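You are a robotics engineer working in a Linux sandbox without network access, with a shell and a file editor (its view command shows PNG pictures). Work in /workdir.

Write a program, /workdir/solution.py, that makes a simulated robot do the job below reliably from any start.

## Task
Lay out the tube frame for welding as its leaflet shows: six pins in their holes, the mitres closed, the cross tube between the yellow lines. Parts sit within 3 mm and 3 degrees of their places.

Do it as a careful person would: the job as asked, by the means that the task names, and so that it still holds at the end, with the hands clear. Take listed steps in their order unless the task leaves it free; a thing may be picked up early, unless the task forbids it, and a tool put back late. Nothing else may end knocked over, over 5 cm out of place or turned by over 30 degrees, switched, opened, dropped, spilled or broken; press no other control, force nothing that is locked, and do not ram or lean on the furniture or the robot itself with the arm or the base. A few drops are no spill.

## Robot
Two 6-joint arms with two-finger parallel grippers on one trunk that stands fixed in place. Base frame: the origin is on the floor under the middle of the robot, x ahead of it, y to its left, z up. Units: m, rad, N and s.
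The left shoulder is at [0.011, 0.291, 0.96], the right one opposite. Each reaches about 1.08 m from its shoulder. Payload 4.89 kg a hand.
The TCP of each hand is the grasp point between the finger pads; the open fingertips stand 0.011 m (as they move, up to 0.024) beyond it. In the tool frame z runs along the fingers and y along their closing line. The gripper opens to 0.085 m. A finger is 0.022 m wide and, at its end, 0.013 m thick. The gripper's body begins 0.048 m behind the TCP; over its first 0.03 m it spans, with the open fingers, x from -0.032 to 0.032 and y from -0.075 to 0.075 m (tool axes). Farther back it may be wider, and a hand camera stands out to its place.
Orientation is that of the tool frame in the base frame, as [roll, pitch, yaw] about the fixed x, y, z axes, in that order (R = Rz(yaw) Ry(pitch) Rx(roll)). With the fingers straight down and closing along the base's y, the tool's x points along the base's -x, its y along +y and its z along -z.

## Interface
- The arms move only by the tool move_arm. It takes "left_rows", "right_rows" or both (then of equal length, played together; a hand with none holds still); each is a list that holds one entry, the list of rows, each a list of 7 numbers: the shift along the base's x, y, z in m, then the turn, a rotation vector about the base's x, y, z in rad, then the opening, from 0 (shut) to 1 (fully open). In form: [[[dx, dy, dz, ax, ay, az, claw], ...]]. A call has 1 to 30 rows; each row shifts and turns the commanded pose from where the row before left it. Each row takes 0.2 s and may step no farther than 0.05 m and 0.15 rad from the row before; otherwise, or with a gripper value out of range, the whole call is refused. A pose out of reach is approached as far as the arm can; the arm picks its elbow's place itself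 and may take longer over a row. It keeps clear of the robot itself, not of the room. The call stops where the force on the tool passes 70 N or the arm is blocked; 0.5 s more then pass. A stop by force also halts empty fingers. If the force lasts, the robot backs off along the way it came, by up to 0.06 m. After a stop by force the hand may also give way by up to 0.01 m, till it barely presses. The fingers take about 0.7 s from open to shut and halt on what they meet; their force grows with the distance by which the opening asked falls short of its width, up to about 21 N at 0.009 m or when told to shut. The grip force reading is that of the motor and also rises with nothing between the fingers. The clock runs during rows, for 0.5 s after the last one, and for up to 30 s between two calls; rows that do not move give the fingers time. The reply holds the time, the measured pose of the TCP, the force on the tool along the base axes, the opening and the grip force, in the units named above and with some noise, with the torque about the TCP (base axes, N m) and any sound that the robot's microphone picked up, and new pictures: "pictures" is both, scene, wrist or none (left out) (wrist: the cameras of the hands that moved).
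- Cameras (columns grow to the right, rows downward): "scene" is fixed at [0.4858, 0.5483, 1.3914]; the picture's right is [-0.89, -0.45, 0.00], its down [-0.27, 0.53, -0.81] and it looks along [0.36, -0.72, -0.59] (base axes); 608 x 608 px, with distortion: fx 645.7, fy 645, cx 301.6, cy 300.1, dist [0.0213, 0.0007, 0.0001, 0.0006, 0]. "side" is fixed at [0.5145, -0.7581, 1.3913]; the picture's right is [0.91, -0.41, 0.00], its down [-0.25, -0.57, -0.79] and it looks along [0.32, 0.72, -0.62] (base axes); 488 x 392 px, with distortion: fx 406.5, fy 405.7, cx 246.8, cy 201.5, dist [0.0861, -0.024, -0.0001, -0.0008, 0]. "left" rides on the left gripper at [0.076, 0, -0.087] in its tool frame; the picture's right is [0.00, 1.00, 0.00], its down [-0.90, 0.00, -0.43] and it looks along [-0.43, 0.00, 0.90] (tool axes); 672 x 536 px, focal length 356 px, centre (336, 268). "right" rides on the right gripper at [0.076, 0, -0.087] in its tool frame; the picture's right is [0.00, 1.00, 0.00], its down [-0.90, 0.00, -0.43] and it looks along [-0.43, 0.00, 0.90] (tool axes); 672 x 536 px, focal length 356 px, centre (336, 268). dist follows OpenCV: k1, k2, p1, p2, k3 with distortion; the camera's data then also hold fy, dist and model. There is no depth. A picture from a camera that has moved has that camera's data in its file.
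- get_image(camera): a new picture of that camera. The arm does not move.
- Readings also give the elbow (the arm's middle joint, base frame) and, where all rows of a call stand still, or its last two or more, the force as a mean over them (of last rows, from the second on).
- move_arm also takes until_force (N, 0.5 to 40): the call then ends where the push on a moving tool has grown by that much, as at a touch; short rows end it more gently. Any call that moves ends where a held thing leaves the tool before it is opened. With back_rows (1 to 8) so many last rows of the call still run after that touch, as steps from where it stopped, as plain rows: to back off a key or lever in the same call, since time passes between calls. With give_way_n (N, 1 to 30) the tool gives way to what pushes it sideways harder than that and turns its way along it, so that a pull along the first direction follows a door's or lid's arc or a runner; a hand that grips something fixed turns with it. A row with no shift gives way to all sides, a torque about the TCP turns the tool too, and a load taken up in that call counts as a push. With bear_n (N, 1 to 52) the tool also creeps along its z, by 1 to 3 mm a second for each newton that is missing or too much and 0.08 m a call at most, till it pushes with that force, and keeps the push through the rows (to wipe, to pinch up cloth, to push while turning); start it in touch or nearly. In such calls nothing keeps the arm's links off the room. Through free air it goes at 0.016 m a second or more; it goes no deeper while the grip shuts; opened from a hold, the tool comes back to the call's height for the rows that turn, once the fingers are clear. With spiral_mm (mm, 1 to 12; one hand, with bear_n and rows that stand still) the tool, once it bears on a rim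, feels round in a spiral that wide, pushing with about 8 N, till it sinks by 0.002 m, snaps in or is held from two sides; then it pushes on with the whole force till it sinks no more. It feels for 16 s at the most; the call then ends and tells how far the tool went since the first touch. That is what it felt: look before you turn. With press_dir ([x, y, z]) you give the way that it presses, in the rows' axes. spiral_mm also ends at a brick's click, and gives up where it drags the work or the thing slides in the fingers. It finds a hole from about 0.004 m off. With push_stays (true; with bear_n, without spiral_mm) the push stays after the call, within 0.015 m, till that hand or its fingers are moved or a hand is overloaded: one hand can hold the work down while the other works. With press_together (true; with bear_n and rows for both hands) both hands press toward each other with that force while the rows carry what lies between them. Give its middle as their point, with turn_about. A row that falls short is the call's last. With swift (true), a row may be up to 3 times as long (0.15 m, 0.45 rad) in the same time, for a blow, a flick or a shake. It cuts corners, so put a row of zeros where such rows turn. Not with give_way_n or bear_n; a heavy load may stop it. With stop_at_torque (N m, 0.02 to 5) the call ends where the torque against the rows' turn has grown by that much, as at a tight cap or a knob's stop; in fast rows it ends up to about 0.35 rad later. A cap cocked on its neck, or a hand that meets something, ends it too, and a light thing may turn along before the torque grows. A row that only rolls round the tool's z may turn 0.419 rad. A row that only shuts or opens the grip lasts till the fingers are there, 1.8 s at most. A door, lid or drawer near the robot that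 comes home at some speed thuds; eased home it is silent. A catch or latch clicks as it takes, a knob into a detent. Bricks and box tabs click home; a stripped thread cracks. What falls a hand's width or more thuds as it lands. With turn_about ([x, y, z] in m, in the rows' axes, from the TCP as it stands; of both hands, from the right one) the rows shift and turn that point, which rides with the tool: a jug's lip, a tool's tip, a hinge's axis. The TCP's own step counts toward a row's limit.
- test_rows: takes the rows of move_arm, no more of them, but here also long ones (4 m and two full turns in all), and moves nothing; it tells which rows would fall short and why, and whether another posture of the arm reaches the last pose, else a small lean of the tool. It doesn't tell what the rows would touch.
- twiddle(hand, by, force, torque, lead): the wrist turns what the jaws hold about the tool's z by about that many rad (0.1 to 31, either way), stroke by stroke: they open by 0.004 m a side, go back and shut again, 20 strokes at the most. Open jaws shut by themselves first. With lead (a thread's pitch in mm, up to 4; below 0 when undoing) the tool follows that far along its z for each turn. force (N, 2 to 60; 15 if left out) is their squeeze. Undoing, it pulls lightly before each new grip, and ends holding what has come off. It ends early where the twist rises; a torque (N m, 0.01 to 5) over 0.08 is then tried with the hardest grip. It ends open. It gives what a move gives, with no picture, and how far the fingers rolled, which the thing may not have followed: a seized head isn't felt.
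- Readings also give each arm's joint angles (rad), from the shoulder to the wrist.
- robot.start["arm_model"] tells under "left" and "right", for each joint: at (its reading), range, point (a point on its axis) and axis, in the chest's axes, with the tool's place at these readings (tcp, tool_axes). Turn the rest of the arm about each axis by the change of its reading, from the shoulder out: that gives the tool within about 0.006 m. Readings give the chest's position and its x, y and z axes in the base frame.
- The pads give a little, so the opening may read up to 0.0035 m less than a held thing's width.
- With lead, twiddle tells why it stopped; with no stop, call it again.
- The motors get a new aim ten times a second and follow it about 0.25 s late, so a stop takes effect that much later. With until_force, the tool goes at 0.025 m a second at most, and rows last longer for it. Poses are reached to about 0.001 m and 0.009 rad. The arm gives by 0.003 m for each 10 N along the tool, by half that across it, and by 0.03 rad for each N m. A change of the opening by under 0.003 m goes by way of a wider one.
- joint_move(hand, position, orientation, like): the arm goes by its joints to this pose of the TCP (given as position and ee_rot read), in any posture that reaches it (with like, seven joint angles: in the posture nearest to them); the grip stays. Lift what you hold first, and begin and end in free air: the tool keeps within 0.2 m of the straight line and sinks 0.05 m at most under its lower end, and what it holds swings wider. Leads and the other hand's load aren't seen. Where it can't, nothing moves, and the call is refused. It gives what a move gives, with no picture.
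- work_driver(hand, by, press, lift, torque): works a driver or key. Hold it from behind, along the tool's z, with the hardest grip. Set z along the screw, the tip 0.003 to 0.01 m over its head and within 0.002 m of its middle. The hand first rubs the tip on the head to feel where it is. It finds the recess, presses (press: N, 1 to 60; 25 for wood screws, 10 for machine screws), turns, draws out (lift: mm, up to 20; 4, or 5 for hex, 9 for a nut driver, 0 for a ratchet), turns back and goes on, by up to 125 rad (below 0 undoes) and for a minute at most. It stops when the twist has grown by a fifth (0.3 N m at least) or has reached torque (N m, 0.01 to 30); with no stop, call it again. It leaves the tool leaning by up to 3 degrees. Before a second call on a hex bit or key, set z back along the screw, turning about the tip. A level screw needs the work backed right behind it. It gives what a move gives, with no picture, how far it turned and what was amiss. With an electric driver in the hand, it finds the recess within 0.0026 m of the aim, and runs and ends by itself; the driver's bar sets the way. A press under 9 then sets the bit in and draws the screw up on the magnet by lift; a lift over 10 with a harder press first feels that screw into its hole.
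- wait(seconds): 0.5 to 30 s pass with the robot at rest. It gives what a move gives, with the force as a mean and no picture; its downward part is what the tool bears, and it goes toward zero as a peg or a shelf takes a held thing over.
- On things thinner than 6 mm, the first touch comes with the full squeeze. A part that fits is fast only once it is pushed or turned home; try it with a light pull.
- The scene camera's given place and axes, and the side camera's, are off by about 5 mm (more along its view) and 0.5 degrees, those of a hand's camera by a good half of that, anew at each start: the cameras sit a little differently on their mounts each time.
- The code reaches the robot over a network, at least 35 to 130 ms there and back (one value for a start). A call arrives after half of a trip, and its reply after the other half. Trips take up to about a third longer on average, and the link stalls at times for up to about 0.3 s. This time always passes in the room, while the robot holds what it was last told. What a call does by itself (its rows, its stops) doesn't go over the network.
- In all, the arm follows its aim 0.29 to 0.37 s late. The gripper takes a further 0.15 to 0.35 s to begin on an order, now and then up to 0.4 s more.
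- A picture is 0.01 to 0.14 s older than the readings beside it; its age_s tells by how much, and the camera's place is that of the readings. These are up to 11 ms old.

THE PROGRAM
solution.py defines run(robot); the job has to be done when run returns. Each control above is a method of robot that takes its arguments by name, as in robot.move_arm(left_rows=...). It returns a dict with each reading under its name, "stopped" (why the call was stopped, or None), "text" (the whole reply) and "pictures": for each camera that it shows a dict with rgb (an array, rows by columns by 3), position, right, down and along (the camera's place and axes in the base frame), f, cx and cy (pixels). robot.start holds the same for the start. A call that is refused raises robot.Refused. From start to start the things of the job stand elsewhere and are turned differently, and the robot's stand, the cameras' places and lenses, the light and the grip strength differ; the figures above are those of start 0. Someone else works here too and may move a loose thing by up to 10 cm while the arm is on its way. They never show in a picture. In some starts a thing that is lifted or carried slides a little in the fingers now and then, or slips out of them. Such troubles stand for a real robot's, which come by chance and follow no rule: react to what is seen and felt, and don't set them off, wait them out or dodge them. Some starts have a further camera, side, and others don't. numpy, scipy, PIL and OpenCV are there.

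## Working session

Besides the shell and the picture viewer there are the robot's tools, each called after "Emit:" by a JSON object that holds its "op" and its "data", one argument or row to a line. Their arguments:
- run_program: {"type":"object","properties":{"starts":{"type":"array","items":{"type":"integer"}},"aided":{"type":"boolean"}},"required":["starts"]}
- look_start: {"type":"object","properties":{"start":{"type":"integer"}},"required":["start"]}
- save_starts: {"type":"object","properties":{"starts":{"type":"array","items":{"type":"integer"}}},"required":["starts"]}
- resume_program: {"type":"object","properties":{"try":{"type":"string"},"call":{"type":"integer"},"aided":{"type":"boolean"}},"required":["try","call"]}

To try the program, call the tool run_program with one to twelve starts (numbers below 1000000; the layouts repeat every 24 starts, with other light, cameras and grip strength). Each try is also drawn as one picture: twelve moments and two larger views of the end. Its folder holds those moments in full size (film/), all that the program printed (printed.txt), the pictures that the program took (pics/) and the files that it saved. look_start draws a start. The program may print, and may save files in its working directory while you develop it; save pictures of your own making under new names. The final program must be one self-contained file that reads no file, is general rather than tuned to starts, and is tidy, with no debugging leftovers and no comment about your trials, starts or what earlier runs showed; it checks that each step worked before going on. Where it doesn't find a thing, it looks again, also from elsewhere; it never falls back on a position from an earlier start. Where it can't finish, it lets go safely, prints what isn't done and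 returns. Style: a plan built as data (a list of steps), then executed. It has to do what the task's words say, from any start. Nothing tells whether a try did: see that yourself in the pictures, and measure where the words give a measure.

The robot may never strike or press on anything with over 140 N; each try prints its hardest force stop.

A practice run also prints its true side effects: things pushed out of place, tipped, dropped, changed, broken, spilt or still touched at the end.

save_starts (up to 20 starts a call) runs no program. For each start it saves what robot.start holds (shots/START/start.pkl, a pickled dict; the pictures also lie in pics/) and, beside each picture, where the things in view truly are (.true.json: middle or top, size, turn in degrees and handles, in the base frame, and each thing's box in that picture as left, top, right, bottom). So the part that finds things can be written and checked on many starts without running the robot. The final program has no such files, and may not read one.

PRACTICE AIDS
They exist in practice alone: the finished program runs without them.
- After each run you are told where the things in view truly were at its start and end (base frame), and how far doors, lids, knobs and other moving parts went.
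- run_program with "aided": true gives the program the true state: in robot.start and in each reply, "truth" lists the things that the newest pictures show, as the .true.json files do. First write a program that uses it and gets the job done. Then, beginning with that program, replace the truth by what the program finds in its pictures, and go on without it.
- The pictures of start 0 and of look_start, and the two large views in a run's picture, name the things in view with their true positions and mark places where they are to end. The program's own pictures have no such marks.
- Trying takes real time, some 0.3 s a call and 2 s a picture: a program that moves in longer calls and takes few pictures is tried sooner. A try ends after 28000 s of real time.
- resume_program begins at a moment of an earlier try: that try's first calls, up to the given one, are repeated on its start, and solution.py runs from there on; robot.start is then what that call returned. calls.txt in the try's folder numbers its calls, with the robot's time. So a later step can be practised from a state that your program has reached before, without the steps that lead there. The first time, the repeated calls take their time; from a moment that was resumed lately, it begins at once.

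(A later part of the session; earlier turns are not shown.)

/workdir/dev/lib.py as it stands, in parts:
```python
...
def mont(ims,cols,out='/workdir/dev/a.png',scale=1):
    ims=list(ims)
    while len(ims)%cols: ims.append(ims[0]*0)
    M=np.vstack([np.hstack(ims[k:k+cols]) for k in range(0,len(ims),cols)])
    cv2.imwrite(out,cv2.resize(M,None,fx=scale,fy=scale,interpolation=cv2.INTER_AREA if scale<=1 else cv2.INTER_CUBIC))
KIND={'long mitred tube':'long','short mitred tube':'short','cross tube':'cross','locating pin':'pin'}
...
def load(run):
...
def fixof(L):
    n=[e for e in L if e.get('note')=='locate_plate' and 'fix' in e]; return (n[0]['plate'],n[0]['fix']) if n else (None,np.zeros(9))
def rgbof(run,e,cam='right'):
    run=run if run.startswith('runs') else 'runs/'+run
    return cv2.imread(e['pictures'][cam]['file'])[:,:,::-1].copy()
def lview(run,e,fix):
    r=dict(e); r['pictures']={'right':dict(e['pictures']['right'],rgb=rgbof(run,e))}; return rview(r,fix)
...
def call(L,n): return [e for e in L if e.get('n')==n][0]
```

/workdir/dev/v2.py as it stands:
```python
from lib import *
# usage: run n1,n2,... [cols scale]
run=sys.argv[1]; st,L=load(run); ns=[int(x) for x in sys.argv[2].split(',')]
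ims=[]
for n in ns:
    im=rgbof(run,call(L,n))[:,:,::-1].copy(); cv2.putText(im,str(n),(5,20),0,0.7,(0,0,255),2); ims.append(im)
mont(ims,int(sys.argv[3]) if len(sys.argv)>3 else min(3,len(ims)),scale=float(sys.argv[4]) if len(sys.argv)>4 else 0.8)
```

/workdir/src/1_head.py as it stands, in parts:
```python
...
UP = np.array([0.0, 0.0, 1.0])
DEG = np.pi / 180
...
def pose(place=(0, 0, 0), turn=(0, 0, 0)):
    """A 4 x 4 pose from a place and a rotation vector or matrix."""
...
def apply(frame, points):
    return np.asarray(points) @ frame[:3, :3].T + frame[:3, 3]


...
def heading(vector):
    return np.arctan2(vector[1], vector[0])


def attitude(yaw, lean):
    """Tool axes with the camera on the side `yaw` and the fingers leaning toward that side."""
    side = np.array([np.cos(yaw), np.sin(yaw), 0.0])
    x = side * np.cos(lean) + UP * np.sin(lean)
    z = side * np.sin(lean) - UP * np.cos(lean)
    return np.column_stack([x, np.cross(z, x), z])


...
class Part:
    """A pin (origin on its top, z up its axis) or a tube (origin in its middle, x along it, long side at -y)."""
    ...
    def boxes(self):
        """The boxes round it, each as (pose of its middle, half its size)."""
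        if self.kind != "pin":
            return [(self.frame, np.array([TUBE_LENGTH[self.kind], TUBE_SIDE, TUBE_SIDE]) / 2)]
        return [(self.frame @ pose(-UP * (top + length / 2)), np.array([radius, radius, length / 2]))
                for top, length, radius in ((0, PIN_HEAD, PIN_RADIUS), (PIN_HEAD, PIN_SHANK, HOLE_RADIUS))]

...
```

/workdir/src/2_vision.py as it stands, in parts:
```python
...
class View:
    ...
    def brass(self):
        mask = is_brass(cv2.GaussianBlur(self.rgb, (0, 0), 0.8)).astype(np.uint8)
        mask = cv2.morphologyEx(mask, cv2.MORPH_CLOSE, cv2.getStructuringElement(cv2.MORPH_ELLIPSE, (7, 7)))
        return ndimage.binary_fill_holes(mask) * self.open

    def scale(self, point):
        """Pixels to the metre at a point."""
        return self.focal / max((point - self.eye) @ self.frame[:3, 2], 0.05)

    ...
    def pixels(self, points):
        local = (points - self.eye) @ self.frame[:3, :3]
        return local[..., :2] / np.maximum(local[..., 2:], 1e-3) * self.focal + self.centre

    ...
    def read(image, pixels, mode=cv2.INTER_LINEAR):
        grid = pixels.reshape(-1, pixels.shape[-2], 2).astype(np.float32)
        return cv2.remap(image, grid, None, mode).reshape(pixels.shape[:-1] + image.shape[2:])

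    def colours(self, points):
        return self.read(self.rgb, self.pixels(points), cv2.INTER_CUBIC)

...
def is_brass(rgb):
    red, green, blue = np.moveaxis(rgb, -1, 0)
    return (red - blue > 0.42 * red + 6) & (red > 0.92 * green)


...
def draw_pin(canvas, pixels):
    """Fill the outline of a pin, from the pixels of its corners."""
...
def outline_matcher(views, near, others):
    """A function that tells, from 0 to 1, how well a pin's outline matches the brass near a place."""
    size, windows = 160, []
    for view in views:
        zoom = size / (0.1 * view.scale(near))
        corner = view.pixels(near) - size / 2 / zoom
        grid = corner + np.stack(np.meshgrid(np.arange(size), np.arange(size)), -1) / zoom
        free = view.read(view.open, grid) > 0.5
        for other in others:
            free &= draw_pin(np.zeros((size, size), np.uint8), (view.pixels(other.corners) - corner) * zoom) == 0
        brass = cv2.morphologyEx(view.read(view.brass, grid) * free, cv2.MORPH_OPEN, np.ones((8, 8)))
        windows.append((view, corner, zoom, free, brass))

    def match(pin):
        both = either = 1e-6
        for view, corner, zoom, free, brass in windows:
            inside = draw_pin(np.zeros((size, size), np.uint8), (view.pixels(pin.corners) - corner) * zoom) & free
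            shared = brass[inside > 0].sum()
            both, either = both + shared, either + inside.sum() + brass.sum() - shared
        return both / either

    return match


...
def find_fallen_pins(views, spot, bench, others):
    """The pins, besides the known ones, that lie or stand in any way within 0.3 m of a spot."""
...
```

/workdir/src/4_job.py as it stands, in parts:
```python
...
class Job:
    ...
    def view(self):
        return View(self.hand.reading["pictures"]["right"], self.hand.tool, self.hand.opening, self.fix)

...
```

```bash
cd /workdir/dev; python3 - <<'E'
from lib import *
st,L=load('011_start5')
for n in (136,253,273,476,481,488,625,751):
    e=call(L,n); print(n,[(t['centre'],t['yaw'],t['tilt']) for t in e['truth'] if 'pin' in t['name'] and t['name'] in KIND and t['tilt']>0])
print(e['truth'][0])
E
python3 log.py 011_start5 126 134 | cut -c1-200;  python3 log.py 011_start5 243 251 | cut -c1-200; python3 log.py 011_start5 466 474 | cut -c1-200; python3 v2.py 011_start5 134,135,136,251,252,253,474,475,476 3 0.8
```

```text
136 [([0.718, 0.011, 0.795], -90.0, 91)]
253 [([0.771, 0.085, 0.795], -90.0, 90)]
273 [([0.717, 0.018, 0.795], 91.0, 91)]
476 [([0.984, 0.051, 0.753], -89.0, 90)]
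481 [([0.984, 0.051, 0.753], -89.0, 90)]
488 [([0.984, 0.051, 0.753], -89.0, 90)]
625 [([0.734, -0.039, 0.793], -132.0, 82), ([0.984, 0.051, 0.753], -89.0, 90)]
751 [([0.771, 0.085, 0.795], -90.0, 90), ([0.984, 0.051, 0.753], -89.0, 90)]
{'name': 'locating pin', 'centre': [0.686, 0.16, 0.786], 'size': [0.026, 0.026, 0.052], 'yaw': -72.0, 'tilt': 0, 'foot_top_z': [0.76, 0.812]}
126 237s lower_into/steer [679.4 7.9 833.1] y190 l36 F[-0.0 0.1 2.6] o25.6
127 238s lower_into/steer [679.5 8.0 833.1] y190 l35 F[-0.3 -1.0 -0.2] o25.6 STOP touch
127   # lay pin E1 -> Failed('the part does not go in') 
128 242s complete/let_go [679.4 8.0 833.1] y190 l35 F[1.0 -0.3 0.0] o25.6 STOP touch
129 244s release/set_jaws [679.4 8.0 833.1] y190 l35 F[0.1 -0.1 0.1] o37.5
130 246s let_go/release [679.9 6.4 865.7] y190 l35 F[-0.4 -0.1 0.0] o37.5
131 248s release/travel [679.8 7.8 877.8] y190 l35 F[0.0 0.1 -0.0] o37.5 PIC
132 249s complete/let_go [678.3 7.5 909.1] y190 l35 F[-0.0 -0.4 -0.0] o37.5
133 250s let_go/travel [678.3 7.5 908.9] y190 l35 F[-0.2 0.2 0.1] o37.5
134 252s look/travel [617.9 82.3 959.9] y164 l19 F[-0.6 -0.3 0.1] o84.9 PIC
243 428s lower_into/steer [702.2 -3.7 828.1] y320 l55 F[0.5 1.5 6.3] o24.8 STOP touch
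243   # lay pin E1 -> Failed('the part does not go in') 
244 434s let_go/travel [749.6 84.0 880.4] y0 l-35 F[0.4 0.0 -1.3] o24.8
245 437s complete/let_go [748.3 85.2 816.3] y0 l-35 F[0.3 -0.1 -0.8] o24.8 STOP touch
246 439s release/set_jaws [748.1 85.2 816.2] y0 l-35 F[0.2 -0.0 -0.3] o37.9
247 440s let_go/release [746.3 84.9 852.0] y0 l-35 F[-0.4 -0.1 0.4] o37.9
248 442s release/travel [747.5 86.6 883.3] y0 l-35 F[-0.2 0.1 -0.1] o37.9 PIC
249 443s complete/let_go [746.4 85.9 913.1] y0 l-35 F[-0.1 -0.1 -0.0] o37.9
250 445s let_go/travel [746.5 85.9 912.9] y0 l-35 F[0.1 -0.1 0.1] o37.9
251 450s look/travel [641.7 67.8 960.2] y164 l20 F[-0.4 -0.0 -0.1] o85.4 PIC
466 838s lower_into/steer [881.4 7.1 833.4] y210 l35 F[-2.3 -1.7 6.7] o25.3 STOP touch
466   # lay pin E5 -> Failed('the part does not go in') 
467 841s complete/let_go [881.3 7.1 833.4] y210 l35 F[0.2 0.1 1.2] o25.3 STOP touch
468 843s release/set_jaws [881.2 7.1 833.4] y210 l35 F[0.1 -0.1 0.2] o38.1
469 844s let_go/release [879.4 6.4 867.3] y210 l35 F[-0.1 -0.0 0.3] o38.1
470 846s release/travel [879.9 7.2 876.2] y210 l35 F[-0.1 -0.2 -0.1] o38.1 PIC
471 848s complete/let_go [880.0 5.6 906.4] y210 l35 F[-0.4 -0.2 0.2] o38.1
472 849s let_go/travel [880.0 5.6 906.2] y210 l35 F[0.1 0.0 0.2] o38.1
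473 856s look/travel [826.7 45.6 936.5] y46 l-11 F[0.4 0.3 -0.8] o85.3
474 860s look/travel [797.1 69.1 953.1] y162 l26 F[-0.3 0.0 0.0] o85.3 PIC
```

View /workdir/dev/a.png

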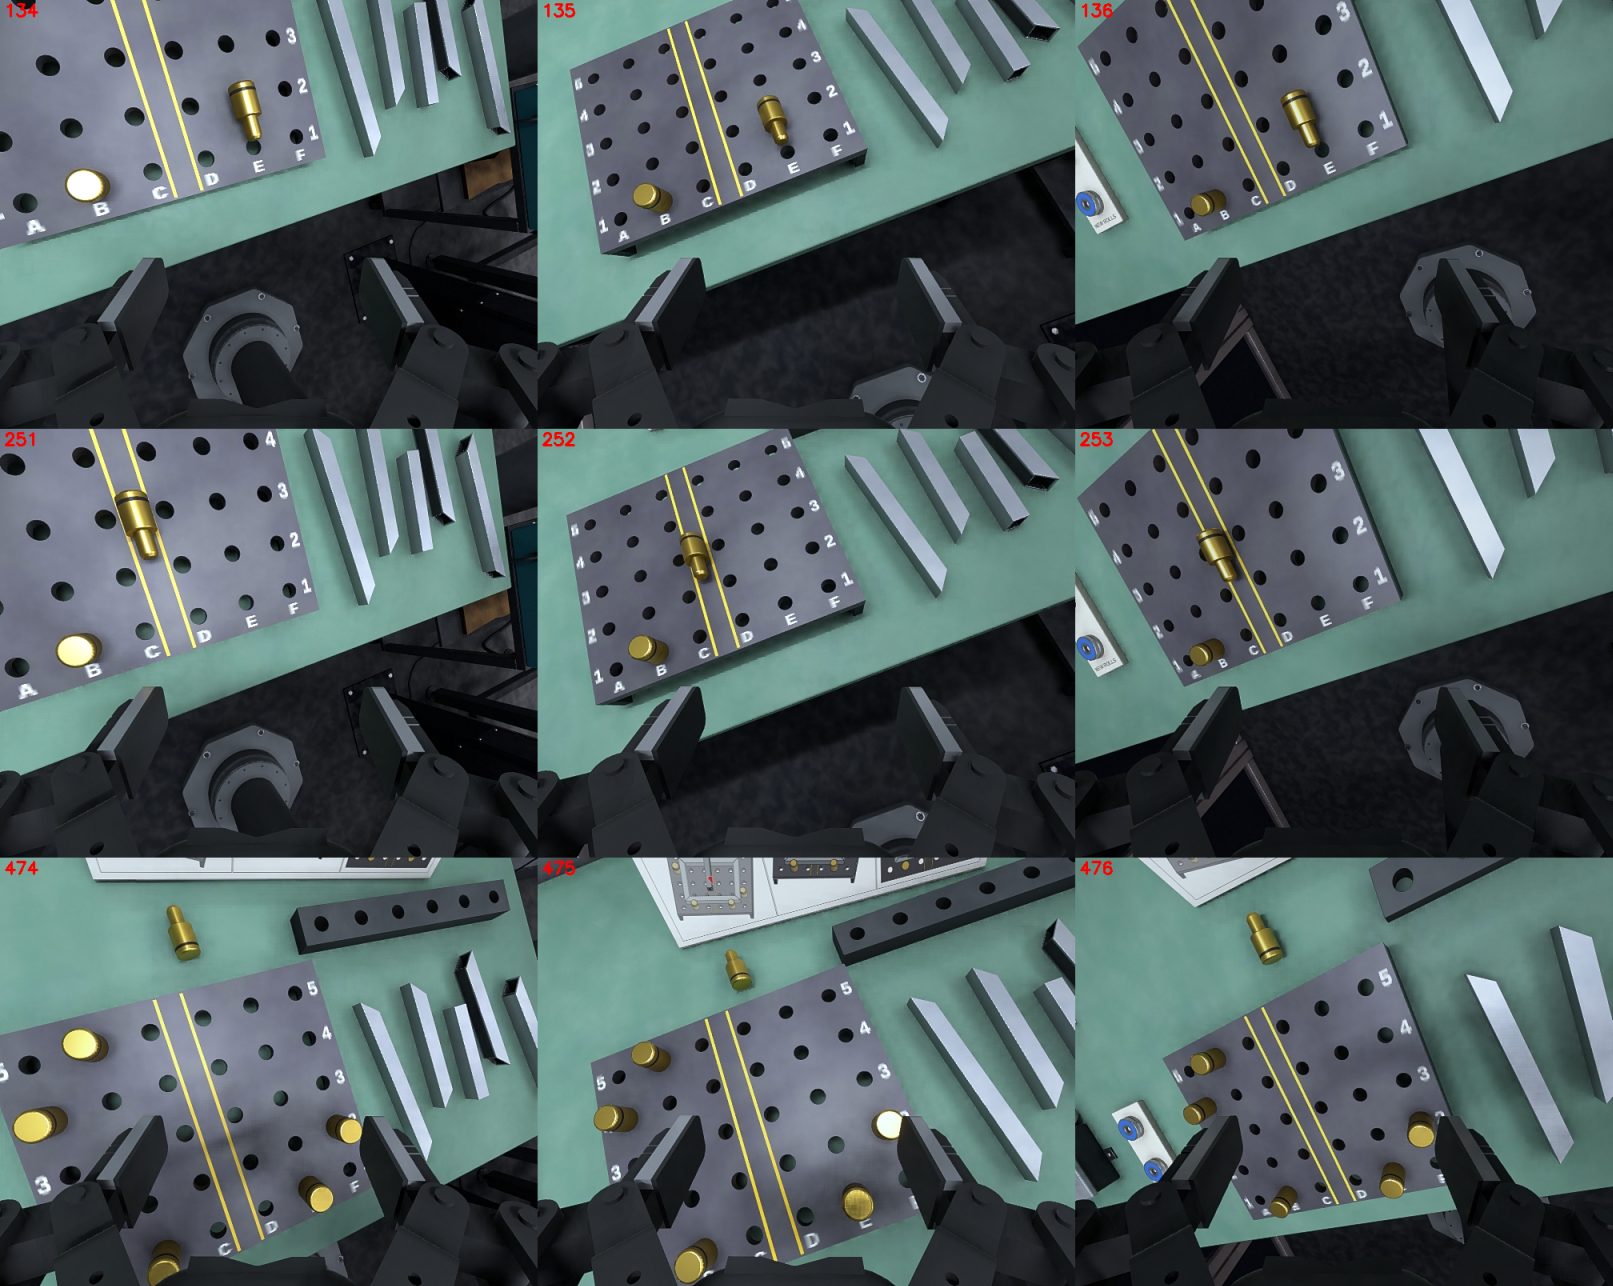

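```bash
cd /workdir/dev; cat > t_lie.py <<'E'
from lib import *
def truepin(e,axis):
    t=[t for t in e['truth'] if t['name']=='locating pin' and t['tilt']>0][0]
    return Part('pin',pose(t['centre'],attitude(axis*DEG,90*DEG))@pose(UP*0.026))
run='011_start5'; st,L=load(run); plate,fix=fixof(L)
ims=[]
for ns,ax in (((134,135,136),0),((251,252,253),0),((474,475,476),181)):
    views=[lview(run,call(L,n),fix) for n in ns]
    p=truepin(call(L,ns[-1]),ax); c=p.boxes[0][0][:3,3]
    print(outline_matcher(views,c,[])(p))
    for v in views:
        u=v.pixels(c); z=240/(0.1*v.scale(c)); g=u+(np.stack(np.meshgrid(np.arange(240),np.arange(240)),-1)-120)/z
        im=v.read(v.rgb,g,cv2.INTER_CUBIC).clip(0,255).astype('u1')[:,:,::-1].copy(); m=(v.read(v.brass.astype('f4'),g)*255).astype('u1')
        o=draw_pin(np.zeros((240,240),'u1'),(v.pixels(p.corners)-u)*z+120); cs,_=cv2.findContours(o,0,1)
        m=cv2.cvtColor(m,cv2.COLOR_GRAY2BGR); cv2.drawContours(m,cs,-1,(0,0,255),1); cv2.drawContours(im,cs,-1,(0,0,255),1); ims+=[im,m]
mont(ims,6)
E
python3 t_lie.py
```

```text
0.6607728803806266
0.7750398865826341
0.6366826411865727
```

View /workdir/dev/a.png

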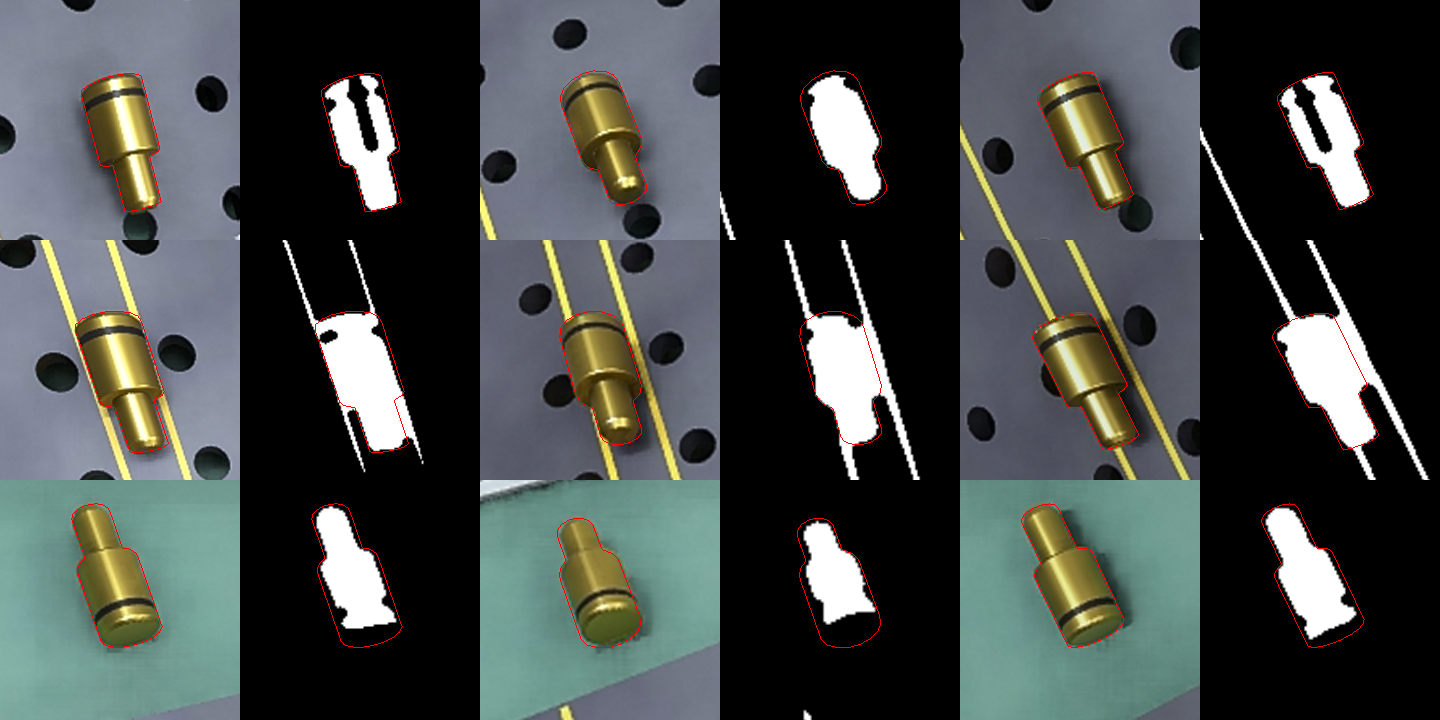

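```bash
cd /workdir/dev; cat > t_mask.py <<'E'
from lib import *
def yel(rgb):
    r,g,b=np.moveaxis(rgb,-1,0); return (np.minimum(r,g)-b)/(np.maximum(r,g)+25)
ims=[]
for run in ['010_start%d'%i for i in range(1,9)]+['011_start3','011_start5']:
    st,L=load(run); es=[e for e in L if 'right' in e.get('pictures',{})]
    e=es[-1]; rgb=rgbof(run,e).astype('f4'); y=yel(cv2.GaussianBlur(rgb,(0,0),0.7))
    m=np.zeros(rgb.shape,'u1'); m[y>0.06]=(80,80,80); m[y>0.12]=(0,0,255); m[y>0.18]=(0,255,255); m[y>0.25]=255
    ims+=[rgb[:,:,::-1].astype('u1'),m]
mont(ims,4,scale=0.6)
E
python3 t_mask.py
```

```text
(no output)
```

View /workdir/dev/a.png

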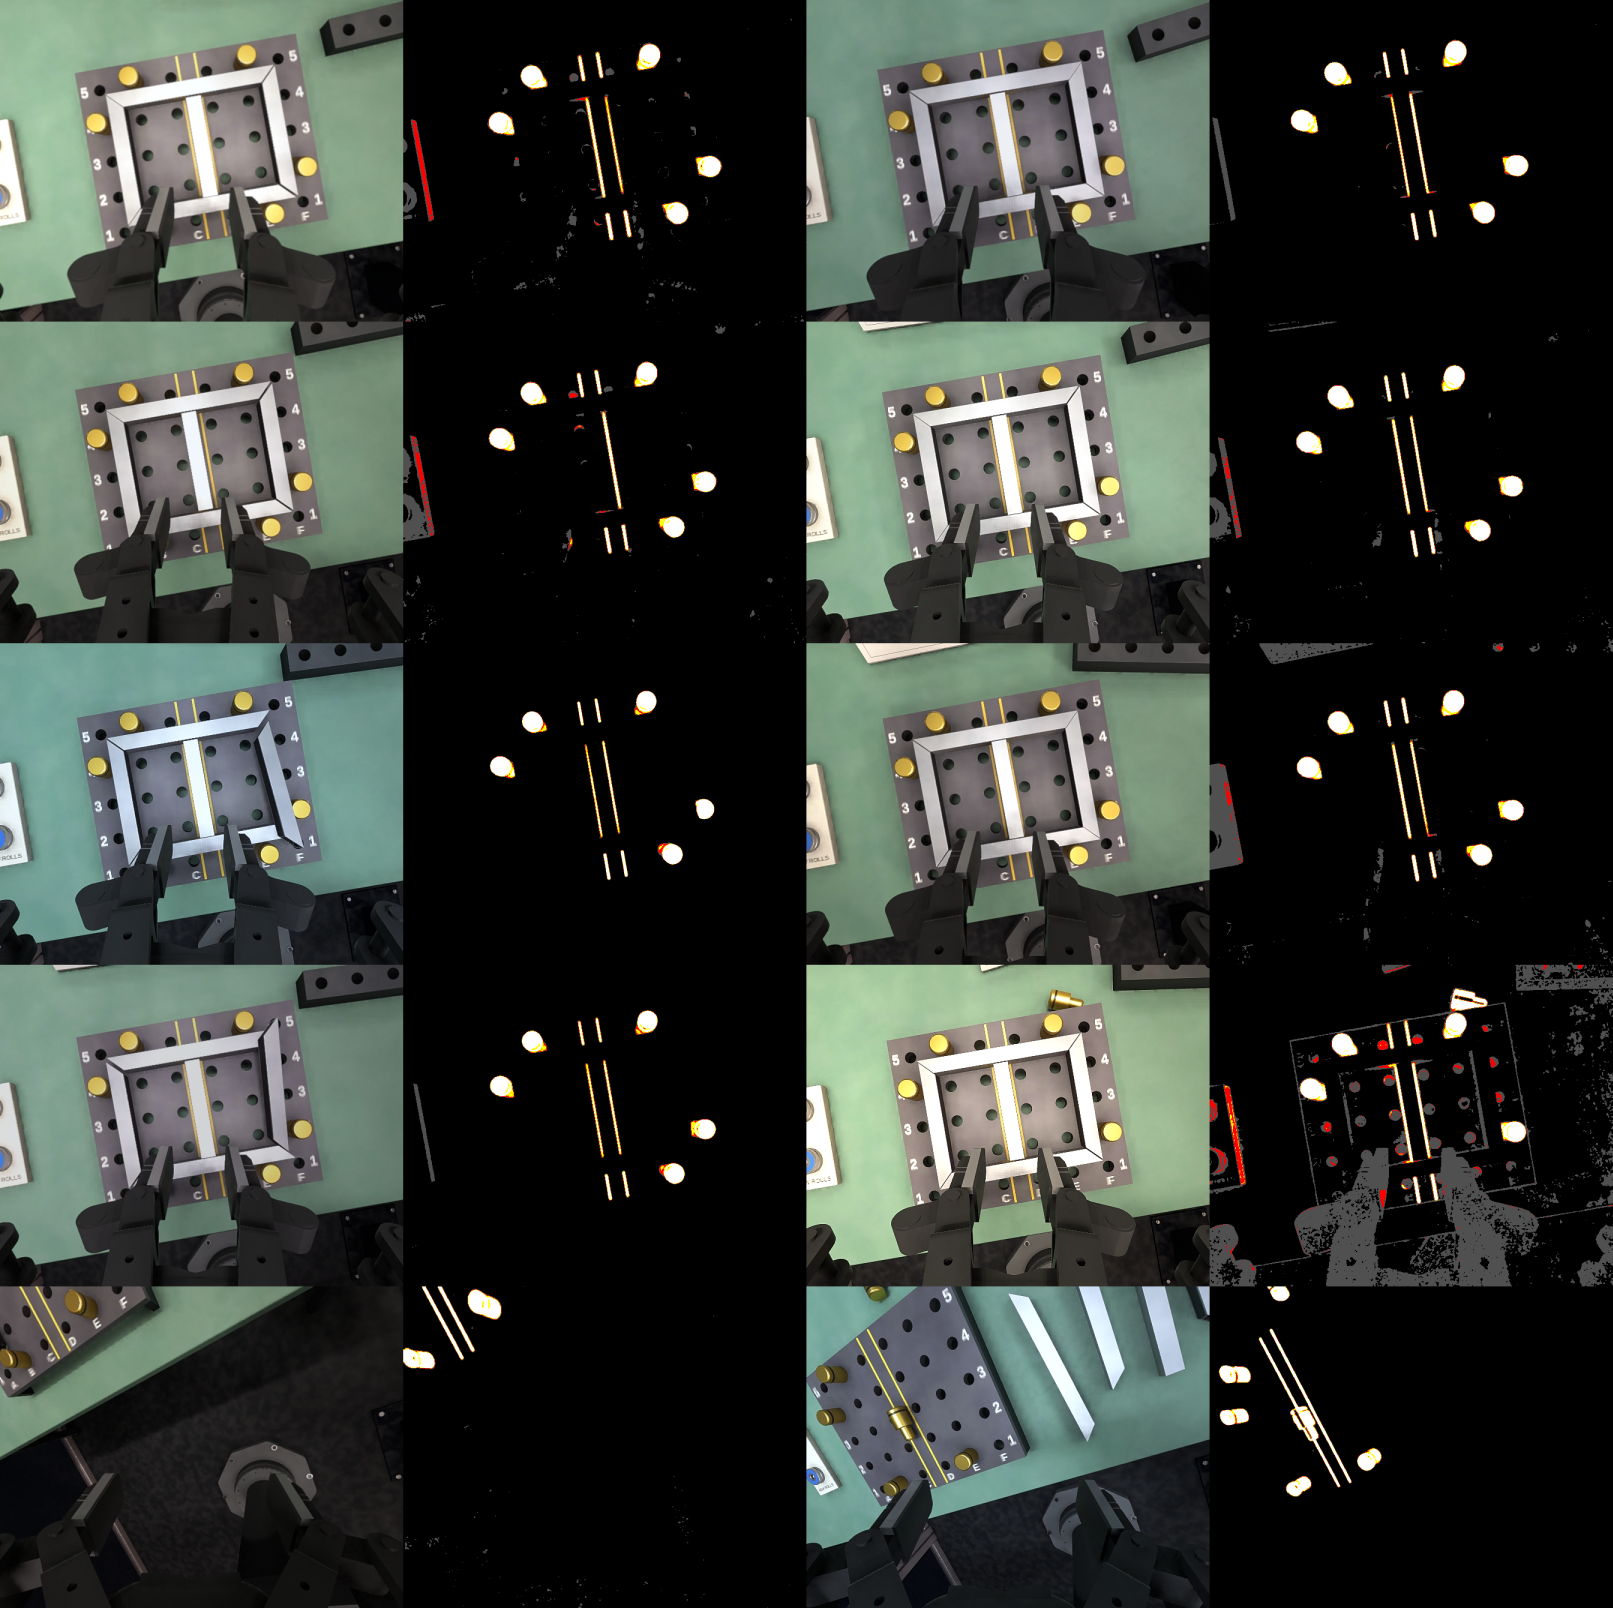

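```bash
cd /workdir; python3 - <<'E'
import re
p='src/2_vision.py'; s=open(p).read()
s=s.replace('''        mask = is_brass(cv2.GaussianBlur(self.rgb, (0, 0), 0.8)).astype(np.uint8)
        mask = cv2.morphologyEx(mask, cv2.MORPH_CLOSE, cv2.getStructuringElement(cv2.MORPH_ELLIPSE, (7, 7)))
        return ndimage.binary_fill_holes(mask) * self.open
''','''        return ndimage.binary_fill_holes(is_brass(cv2.GaussianBlur(self.rgb, (0, 0), 0.7))) * self.open
''')
s=s.replace('''    return (red - blue > 0.42 * red + 6) & (red > 0.92 * green)
''','''    return np.minimum(red, green) - blue > 0.2 * np.maximum(red, green) + 5
''')
s=s.replace('''        brass = cv2.morphologyEx(view.read(view.brass, grid) * free, cv2.MORPH_OPEN, np.ones((8, 8)))
        windows.append((view, corner, zoom, free, brass))
''','''        brass = view.read(view.brass, grid) * free
        for operation, width in ((cv2.MORPH_OPEN, 7), (cv2.MORPH_CLOSE, 13)):
            brass = cv2.morphologyEx(brass, operation, cv2.getStructuringElement(cv2.MORPH_ELLIPSE, (width, width)))
        windows.append((view, corner, zoom, free, brass * free))
''')
open(p,'w').write(s)
E
cd dev; cat > t_lie2.py <<'E'
from lib import *
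run='011_start5'; st,L=load(run); plate,fix=fixof(L)
ims=[]
for n in (136,253,273,476,481,488,625,751):
    es=[e for e in L if e.get('n',1e9)<=n and 'right' in e.get('pictures',{})][-3:]
    views=[lview(run,e,fix) for e in es]
    T=[t for t in es[-1]['truth'] if t['name']=='locating pin']
    others=[Part('pin',pose(np.array(t['centre'])+UP*0.026)) for t in T if t['tilt']==0]
    lying=[t for t in T if t['tilt']>0]
    t0=time.time(); F=find_fallen_pins(views,np.array(lying[0]['centre']),0.74,others)
    print(n,[(t['centre'],t['yaw'],t['tilt']) for t in lying],f'{time.time()-t0:.1f}s')
    for p in F:
        print('    ',apply(p.frame,[0,0,-0.026]),np.degrees(heading(p.frame[:,2])).round(1),np.degrees(np.arccos(p.frame[2,2])).round(1),round(p.score,2))
    for p in F[:1]:
      c=p.boxes[0][0][:3,3]
      for v in views:
        u=v.pixels(c); z=200/(0.1*v.scale(c)); g=u+(np.stack(np.meshgrid(np.arange(200),np.arange(200)),-1)-100)/z
        im=v.read(v.rgb,g,cv2.INTER_CUBIC).clip(0,255).astype('u1')[:,:,::-1].copy()
        o=draw_pin(np.zeros((200,200),'u1'),(v.pixels(p.corners)-u)*z+100); cs,_=cv2.findContours(o,0,1)
        cv2.drawContours(im,cs,-1,(0,0,255),1); ims+=[im]
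mont(ims,6)
E
python3 t_lie2.py
```

```text
136 [([0.718, 0.011, 0.795], -90.0, 91)] 1.5s
     [0.7214 0.011  0.7962] 179.3 76.7 0.69
253 [([0.771, 0.085, 0.795], -90.0, 90)] 1.4s
     [0.7751 0.0846 0.7937] 172.1 130.4 0.62
273 [([0.717, 0.018, 0.795], 91.0, 91)] 1.8s
     [0.7168 0.018  0.7936] 179.0 89.1 0.81
476 [([0.984, 0.051, 0.753], -89.0, 90)] 1.5s
     [0.9858 0.0509 0.7513] -177.5 81.9 0.87
481 [([0.984, 0.051, 0.753], -89.0, 90)] 1.4s
     [0.9857 0.0516 0.7513] -175.1 81.7 0.9
488 [([0.984, 0.051, 0.753], -89.0, 90)] 1.5s
     [0.9856 0.0506 0.7501] -178.6 97.9 0.87
625 [([0.734, -0.039, 0.793], -132.0, 82), ([0.984, 0.051, 0.753], -89.0, 90)] 1.6s
     [ 0.7344 -0.0393  0.7917] -42.3 78.9 0.88
751 [([0.771, 0.085, 0.795], -90.0, 90), ([0.984, 0.051, 0.753], -89.0, 90)] 3.1s
     [0.9652 0.0458 0.7665] 46.2 153.0 0.79
     [0.771  0.0848 0.7941] -2.8 91.2 0.66
```

View /workdir/dev/a.png

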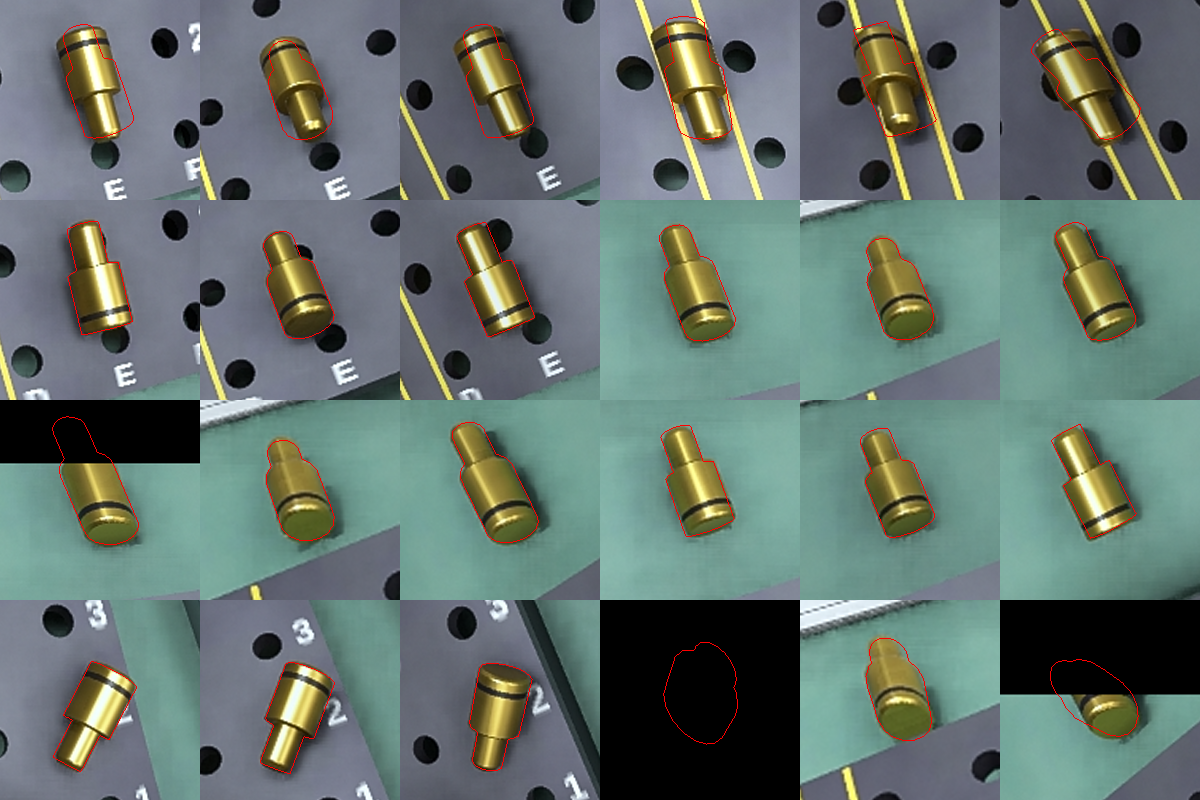

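```bash
cd /workdir/dev; cat > t_lie3.py <<'E'
from lib import *
run='011_start5'; st,L=load(run); plate,fix=fixof(L)
ims=[]
K=lambda w:cv2.getStructuringElement(cv2.MORPH_ELLIPSE,(w,w))
for n in (136,253,625,751):
    es=[e for e in L if e.get('n',1e9)<=n and 'right' in e.get('pictures',{})][-3:]
    views=[lview(run,e,fix) for e in es]
    c=np.array([t for t in es[-1]['truth'] if t['name']=='locating pin' and t['tilt']>0][0]['centre'])
    for v in views[::2]:
        u=v.pixels(c); z=160/(0.1*v.scale(c)); g=u+(np.stack(np.meshgrid(np.arange(160),np.arange(160)),-1)-80)/z
        rgb=v.read(v.rgb,g,cv2.INTER_CUBIC).clip(0,255); im=rgb.astype('u1')[:,:,::-1].copy()
        b=v.read(v.brass.astype('f4'),g)
        m1=cv2.morphologyEx(cv2.morphologyEx(b,cv2.MORPH_OPEN,K(7)),cv2.MORPH_CLOSE,K(13))
        raw=is_brass(rgb).astype('f4')
        shine=(rgb.min(-1)>90)&(rgb[...,1]-rgb[...,2]>-3)&(rgb[...,0]-rgb[...,2]>-3)
        m2=np.maximum(raw,cv2.morphologyEx(raw,cv2.MORPH_CLOSE,K(17))*shine)
        m3=cv2.morphologyEx(cv2.morphologyEx(m2,cv2.MORPH_OPEN,K(7)),cv2.MORPH_CLOSE,K(9))
        ims+=[im]+[cv2.cvtColor((m*255).astype('u1'),cv2.COLOR_GRAY2BGR) for m in (raw,m1,m2,m3)]
        if n==136: print(rgb[70,60:100].astype(int).tolist())
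mont(ims,10)
E
python3 t_lie3.py
```

```text
[[73, 61, 25], [75, 62, 25], [76, 63, 25], [75, 63, 24], [75, 63, 24], [77, 64, 25], [79, 66, 26], [80, 67, 26], [82, 69, 26], [87, 74, 28], [95, 81, 32], [106, 92, 36], [122, 106, 43], [142, 125, 53], [163, 144, 62], [181, 164, 73], [222, 210, 124], [255, 255, 190], [255, 255, 221], [255, 255, 240], [254, 254, 249], [255, 255, 246], [255, 254, 228], [255, 254, 200], [255, 253, 173], [246, 233, 135], [224, 203, 100], [205, 182, 82], [198, 175, 80], [195, 173, 82], [192, 170, 83], [184, 163, 79], [168, 148, 71], [145, 126, 58], [125, 107, 47], [114, 99, 45], [104, 89, 45], [89, 78, 47], [101, 96, 82], [130, 130, 132]]
[[79, 65, 23], [87, 72, 27], [94, 79, 30], [106, 91, 34], [123, 107, 42], [141, 125, 53], [160, 146, 70], [180, 172, 100], [220, 219, 162], [233, 240, 206], [227, 238, 225], [223, 235, 230], [223, 236, 223], [224, 234, 203], [227, 232, 178], [222, 221, 146], [208, 199, 111], [192, 177, 87], [177, 159, 71], [168, 149, 64], [166, 146, 64], [168, 147, 67], [170, 150, 71], [164, 144, 68], [153, 135, 63], [138, 121, 55], [122, 106, 45], [111, 95, 40], [100, 86, 36], [90, 78, 32], [83, 73, 30], [80, 69, 28], [76, 65, 27], [73, 63, 27], [70, 59, 26], [67, 57, 26], [64, 55, 29], [61, 53, 34], [50, 46, 35], [38, 36, 34]]
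```

View /workdir/dev/a.png

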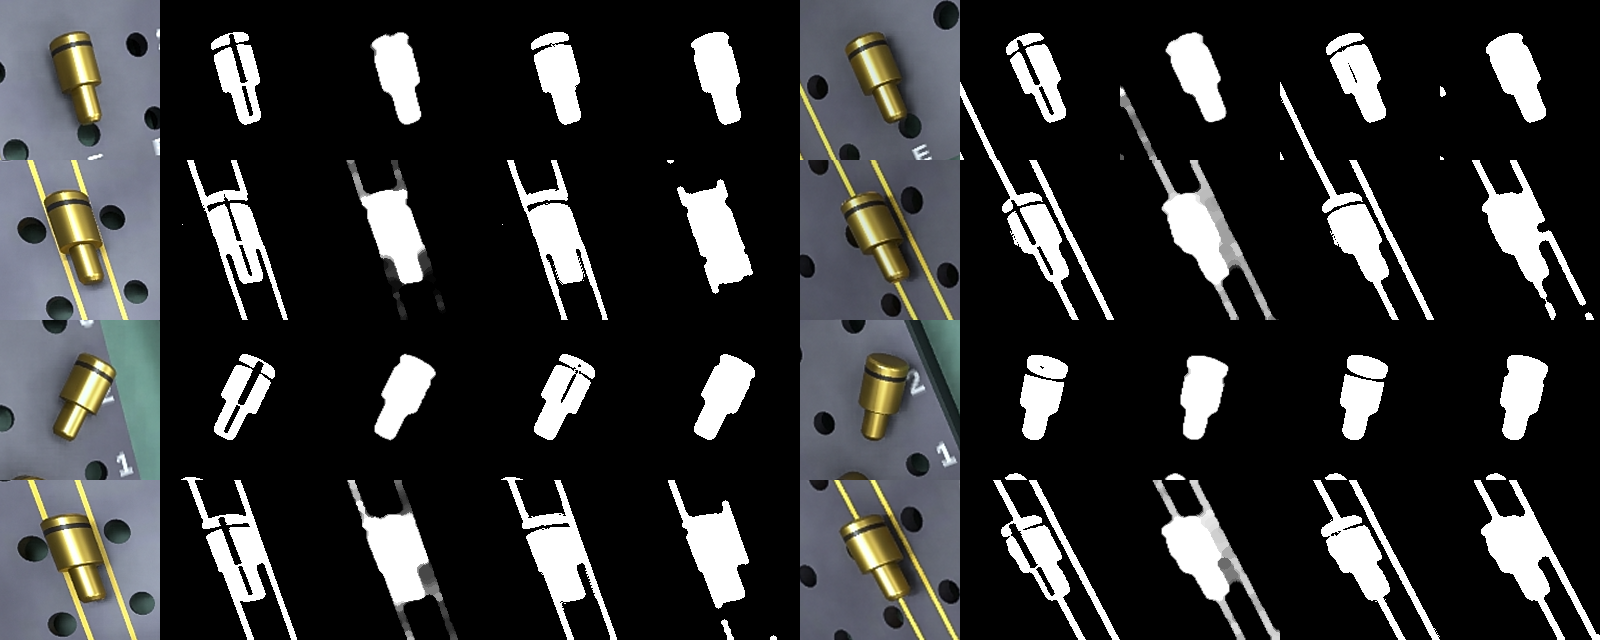

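```bash
cd /workdir/dev; python3 - <<'E'
from lib import *
run='011_start5'; st,L=load(run); plate,fix=fixof(L)
v=lview(run,call(L,3),fix)
ys=np.arange(-0.022,0.022,0.00025)
for x in (-0.05,0.08):
    c=v.colours(apply(plate,np.c_[ys*0+x,ys,ys*0])); m=is_brass(c); print(ys[1:][m[1:]!=m[:-1]])
xs=np.arange(-0.14,0.14,0.0005); m=is_brass(v.colours(apply(plate,np.c_[xs,xs*0+0.014,xs*0]))); print(xs[1:][m[1:]!=m[:-1]])
E
```

```text
[-0.0145 -0.0105  0.0108  0.0145]
[-0.0142 -0.0102  0.0105  0.0148]
[-0.1225  0.1285]
```

```bash
cd /workdir; python3 dev/log.py 011_start5 14 66 | cut -c1-200; sed -n 20,30p runs/011_start5/calls.txt
```

```text
14 59s pick/travel [962.2 -104.3 872.5] y180 l35 F[0.8 0.1 -0.2] o38.2 PIC
14   # refit  -> pin[957.7 -104.0 796.0]h0.0/t0.0(1.00) 
15 62s lay/pick [956.9 -103.2 831.1] y180 l35 F[0.0 -0.0 -0.1] o38.2 PIC
15   # refit  -> pin[957.6 -104.0 796.0]h0.0/t0.0(1.00) 
16 64s lay/pick [957.0 -104.2 804.8] y180 l35 F[0.1 0.0 0.0] o38.2
17 66s pick/steer [956.5 -105.0 800.4] y180 l35 F[-0.2 -0.2 0.1] o38.2
18 67s pick/steer [957.0 -104.2 796.1] y180 l35 F[0.2 0.2 -0.1] o38.2
19 69s pick/set_jaws [957.0 -104.1 796.2] y180 l35 F[-0.2 0.1 0.0] o25.6 PIC <pin [1 0 -26] y-92 t0>
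20 71s pick/steer [957.1 -104.2 808.6] y180 l35 F[0.2 -0.2 -1.5] o25.6
21 72s pick/steer [957.0 -102.6 821.7] y180 l36 F[-0.4 0.1 -1.5] o25.6
21   # pick  -> pin[0.4 -0.0 0.5]h-0.0/t144.9(1.00) 
22 77s carry/travel [683.0 158.9 877.1] y200 l35 F[-0.1 0.1 -1.9] o25.6 PIC <pin [1 0 -26] y-72 t0>
22   # check_hold  -> pin[0.5 0.1 0.6]h-0.0/t144.9(0.89) 
23 79s lower_into/travel [686.0 159.7 877.8] y200 l35 F[0.1 -0.1 -1.7] o25.6
24 81s put/lower_into [686.5 160.9 848.8] y200 l35 F[-0.2 0.3 -1.4] o25.6
25 82s lower_into/steer [685.3 159.9 844.4] y200 l35 F[-0.2 -0.1 -1.5] o25.6
26 84s lower_into/steer [684.8 158.6 839.0] y200 l35 F[-0.2 -0.2 -1.6] o25.6
27 85s lower_into/settle [684.3 159.6 837.5] y200 l35 F[0.1 -0.1 -1.2] o25.6
28 86s lower_into/settle [685.2 159.6 837.9] y200 l36 F[-0.2 -0.1 -1.3] o25.6
29 88s lower_into/steer [685.5 159.4 833.2] y200 l35 F[-0.2 -0.2 -1.4] o25.6
30 89s lower_into/steer [684.9 160.0 827.0] y200 l35 F[2.1 -0.4 -0.9] o25.6
31 90s lower_into/steer [684.3 159.5 822.4] y200 l35 F[1.7 0.3 -1.6] o25.6
32 92s lower_into/steer [684.8 159.6 817.4] y200 l35 F[0.6 0.7 -1.5] o25.6
33 93s lower_into/steer [685.4 159.4 812.4] y200 l35 F[-0.4 0.5 2.4] o25.6
34 94s lower_into/steer [685.4 159.4 812.4] y200 l35 F[-0.1 0.9 0.3] o25.6 STOP touch
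35 95s lower_into/steer [685.4 159.5 812.4] y200 l35 F[0.6 -0.4 0.3] o25.6 STOP touch
36 97s release/set_jaws [685.4 159.5 812.4] y200 l35 F[0.1 -0.1 0.1] o37.5
37 98s put/release [686.0 161.5 848.5] y200 l35 F[-0.4 -0.3 0.3] o37.5
38 100s release/travel [686.2 160.3 874.8] y200 l35 F[-0.0 -0.1 0.2] o37.5 PIC
38   # refit  -> pin[686.3 159.9 812.0]h0.0/t0.0(1.00) 
38   # lay pin B1 -> None 
39 104s pick/travel [954.0 -159.5 874.4] y170 l35 F[0.5 -0.7 -0.2] o37.5 PIC
39   # refit  -> pin[955.3 -157.8 796.0]h0.0/t0.0(1.00) 
40 106s lay/pick [956.3 -159.5 831.8] y170 l35 F[0.1 0.3 0.1] o37.5 PIC
40   # refit  -> pin[955.4 -157.7 796.0]h0.0/t0.0(1.00) 
41 109s lay/pick [955.2 -158.7 804.3] y170 l35 F[0.0 0.3 0.0] o37.5
42 110s pick/steer [955.4 -157.3 800.4] y170 l35 F[0.2 -0.0 -0.1] o37.5
43 111s pick/steer [955.1 -157.3 796.3] y170 l35 F[0.1 0.2 0.0] o37.5
44 113s pick/set_jaws [955.1 -157.3 795.1] y170 l35 F[0.2 -0.1 -0.1] o25.6 PIC <pin [1 -1 -25] y-92 t0>
45 115s pick/steer [955.8 -156.8 808.6] y170 l35 F[0.3 0.1 -1.4] o25.6
46 116s pick/steer [954.0 -157.8 819.6] y170 l35 F[-0.3 0.0 -1.6] o25.6
46   # pick  -> pin[0.8 0.0 -0.5]h0.0/t144.8(1.00) 
47 121s carry/travel [687.8 9.1 877.6] y190 l35 F[-0.4 0.3 -1.1] o25.6 PIC <pin [0 -0 -26] y-73 t0>
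47   # check_hold  -> pin[0.8 0.0 -0.5]h0.0/t144.8(0.79) 
48 122s lower_into/travel [684.8 10.1 875.6] y190 l35 F[-0.1 0.0 -1.5] o25.6
49 124s put/lower_into [685.8 10.2 849.0] y190 l35 F[0.0 -0.3 -1.6] o25.6
50 126s lower_into/steer [686.2 10.5 842.9] y190 l35 F[0.2 0.0 -1.7] o25.6
51 127s lower_into/steer [684.7 10.5 836.5] y190 l35 F[0.1 0.1 -1.2] o25.6
52 129s lower_into/settle [684.4 9.9 836.7] y190 l35 F[-0.2 -0.3 -1.2] o25.6
53 130s lower_into/settle [685.4 9.2 837.6] y190 l35 F[0.3 0.0 -1.7] o25.6
54 132s lower_into/settle [686.2 10.2 837.4] y190 l35 F[0.2 0.0 -1.7] o25.6
55 133s lower_into/steer [686.8 9.5 831.9] y190 l35 F[0.1 0.2 -1.5] o25.6
56 134s lower_into/steer [685.5 10.0 826.7] y190 l36 F[-0.7 0.0 -1.4] o25.6
57 135s lower_into/steer [686.2 10.5 823.3] y190 l35 F[-3.2 -1.3 0.1] o25.6 STOP touch
58 137s carry/travel [685.5 11.1 874.7] y190 l35 F[-0.1 0.3 -1.4] o25.6 PIC <pin [1 -0 -26] y-72 t0>
58   # check_hold  -> pin[0.8 0.0 -0.5]h0.0/t144.8(0.82) 
59 139s lower_into/travel [686.9 9.4 876.8] y190 l35 F[0.2 -0.3 -1.2] o25.6
60 141s put/lower_into [685.5 8.6 847.8] y190 l35 F[0.1 -0.1 -1.7] o25.6
61 142s lower_into/steer [686.3 9.5 841.9] y190 l35 F[0.1 0.1 -1.1] o25.6
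62 143s lower_into/steer [687.5 9.1 838.0] y190 l35 F[0.3 -0.0 -1.8] o25.6
63 145s lower_into/settle [688.3 10.2 837.8] y190 l35 F[-0.1 0.3 -1.4] o25.6
64 146s lower_into/settle [687.3 10.1 837.2] y190 l35 F[-0.3 -0.0 -1.5] o25.6
65 148s lower_into/steer [687.2 10.0 832.7] y190 l35 F[0.3 -0.2 -1.5] o25.6
66 149s lower_into/steer [686.3 10.7 830.9] y190 l35 F[-1.0 -0.4 -0.5] o25.6 STOP touch
20 70.8 s move_arm
21 72.4 s move_arm
22 77.3 s move_arm
23 78.7 s move_arm
24 80.8 s move_arm
25 82.1 s move_arm
26 83.5 s move_arm
27 84.9 s move_arm
28 86.4 s move_arm
29 87.7 s move_arm
30 89.0 s move_arm
```

```bash
cd /workdir; cat > solution.py <<'E'
import numpy as np
def run(robot):
    r=robot.start
    def go(p,**k):
        nonlocal r
        d=np.array(p)-r['right_position']; n=int(np.linalg.norm(d)/0.045)+1
        r=robot.move_arm(right_rows=[[[*(d/n).tolist(),0,0,0,0]]*n+[[0,0,0,0,0,0,0]]*2],**k)
    def show(tag): print(tag,round(r['t'],1),np.round(np.array(r['right_position'])*1000,1),np.round(r['right_ee_rot'],3),r['right_wrist_force'],r['right_opening'],r['stopped'])
    home=np.array([0.6854,0.1596,0.838])
    for off,mode in (((0,0),'plain'),((0.0015,0),'plain'),((0,0.0025),'plain'),((0,0),'spiral'),((0.002,0),'spiral'),((0,0.0035),'spiral'),((-0.004,0),'spiral'),((0.003,-0.003),'spiral')):
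        go(home+[*off,0]); show(f'{off} {mode} above')
        if mode=='plain':
            go(home+[*off,-0.032],until_force=12)
        else:
            r=robot.move_arm(right_rows=[[[0,0,0,0,0,0,0]]*3],bear_n=12,spiral_mm=5,press_dir=[0,0,-1]); print(r['text'][:400])
        show('   ->')
        p=np.array(r['right_position']); go([p[0],p[1],0.84]); show('   up')
    go(home); go(home-[0,0,0.03],until_force=12); r=robot.move_arm(right_rows=[[[0,0,0,0,0,0,0.5]]*5])
E
```

```text
(no output)
```

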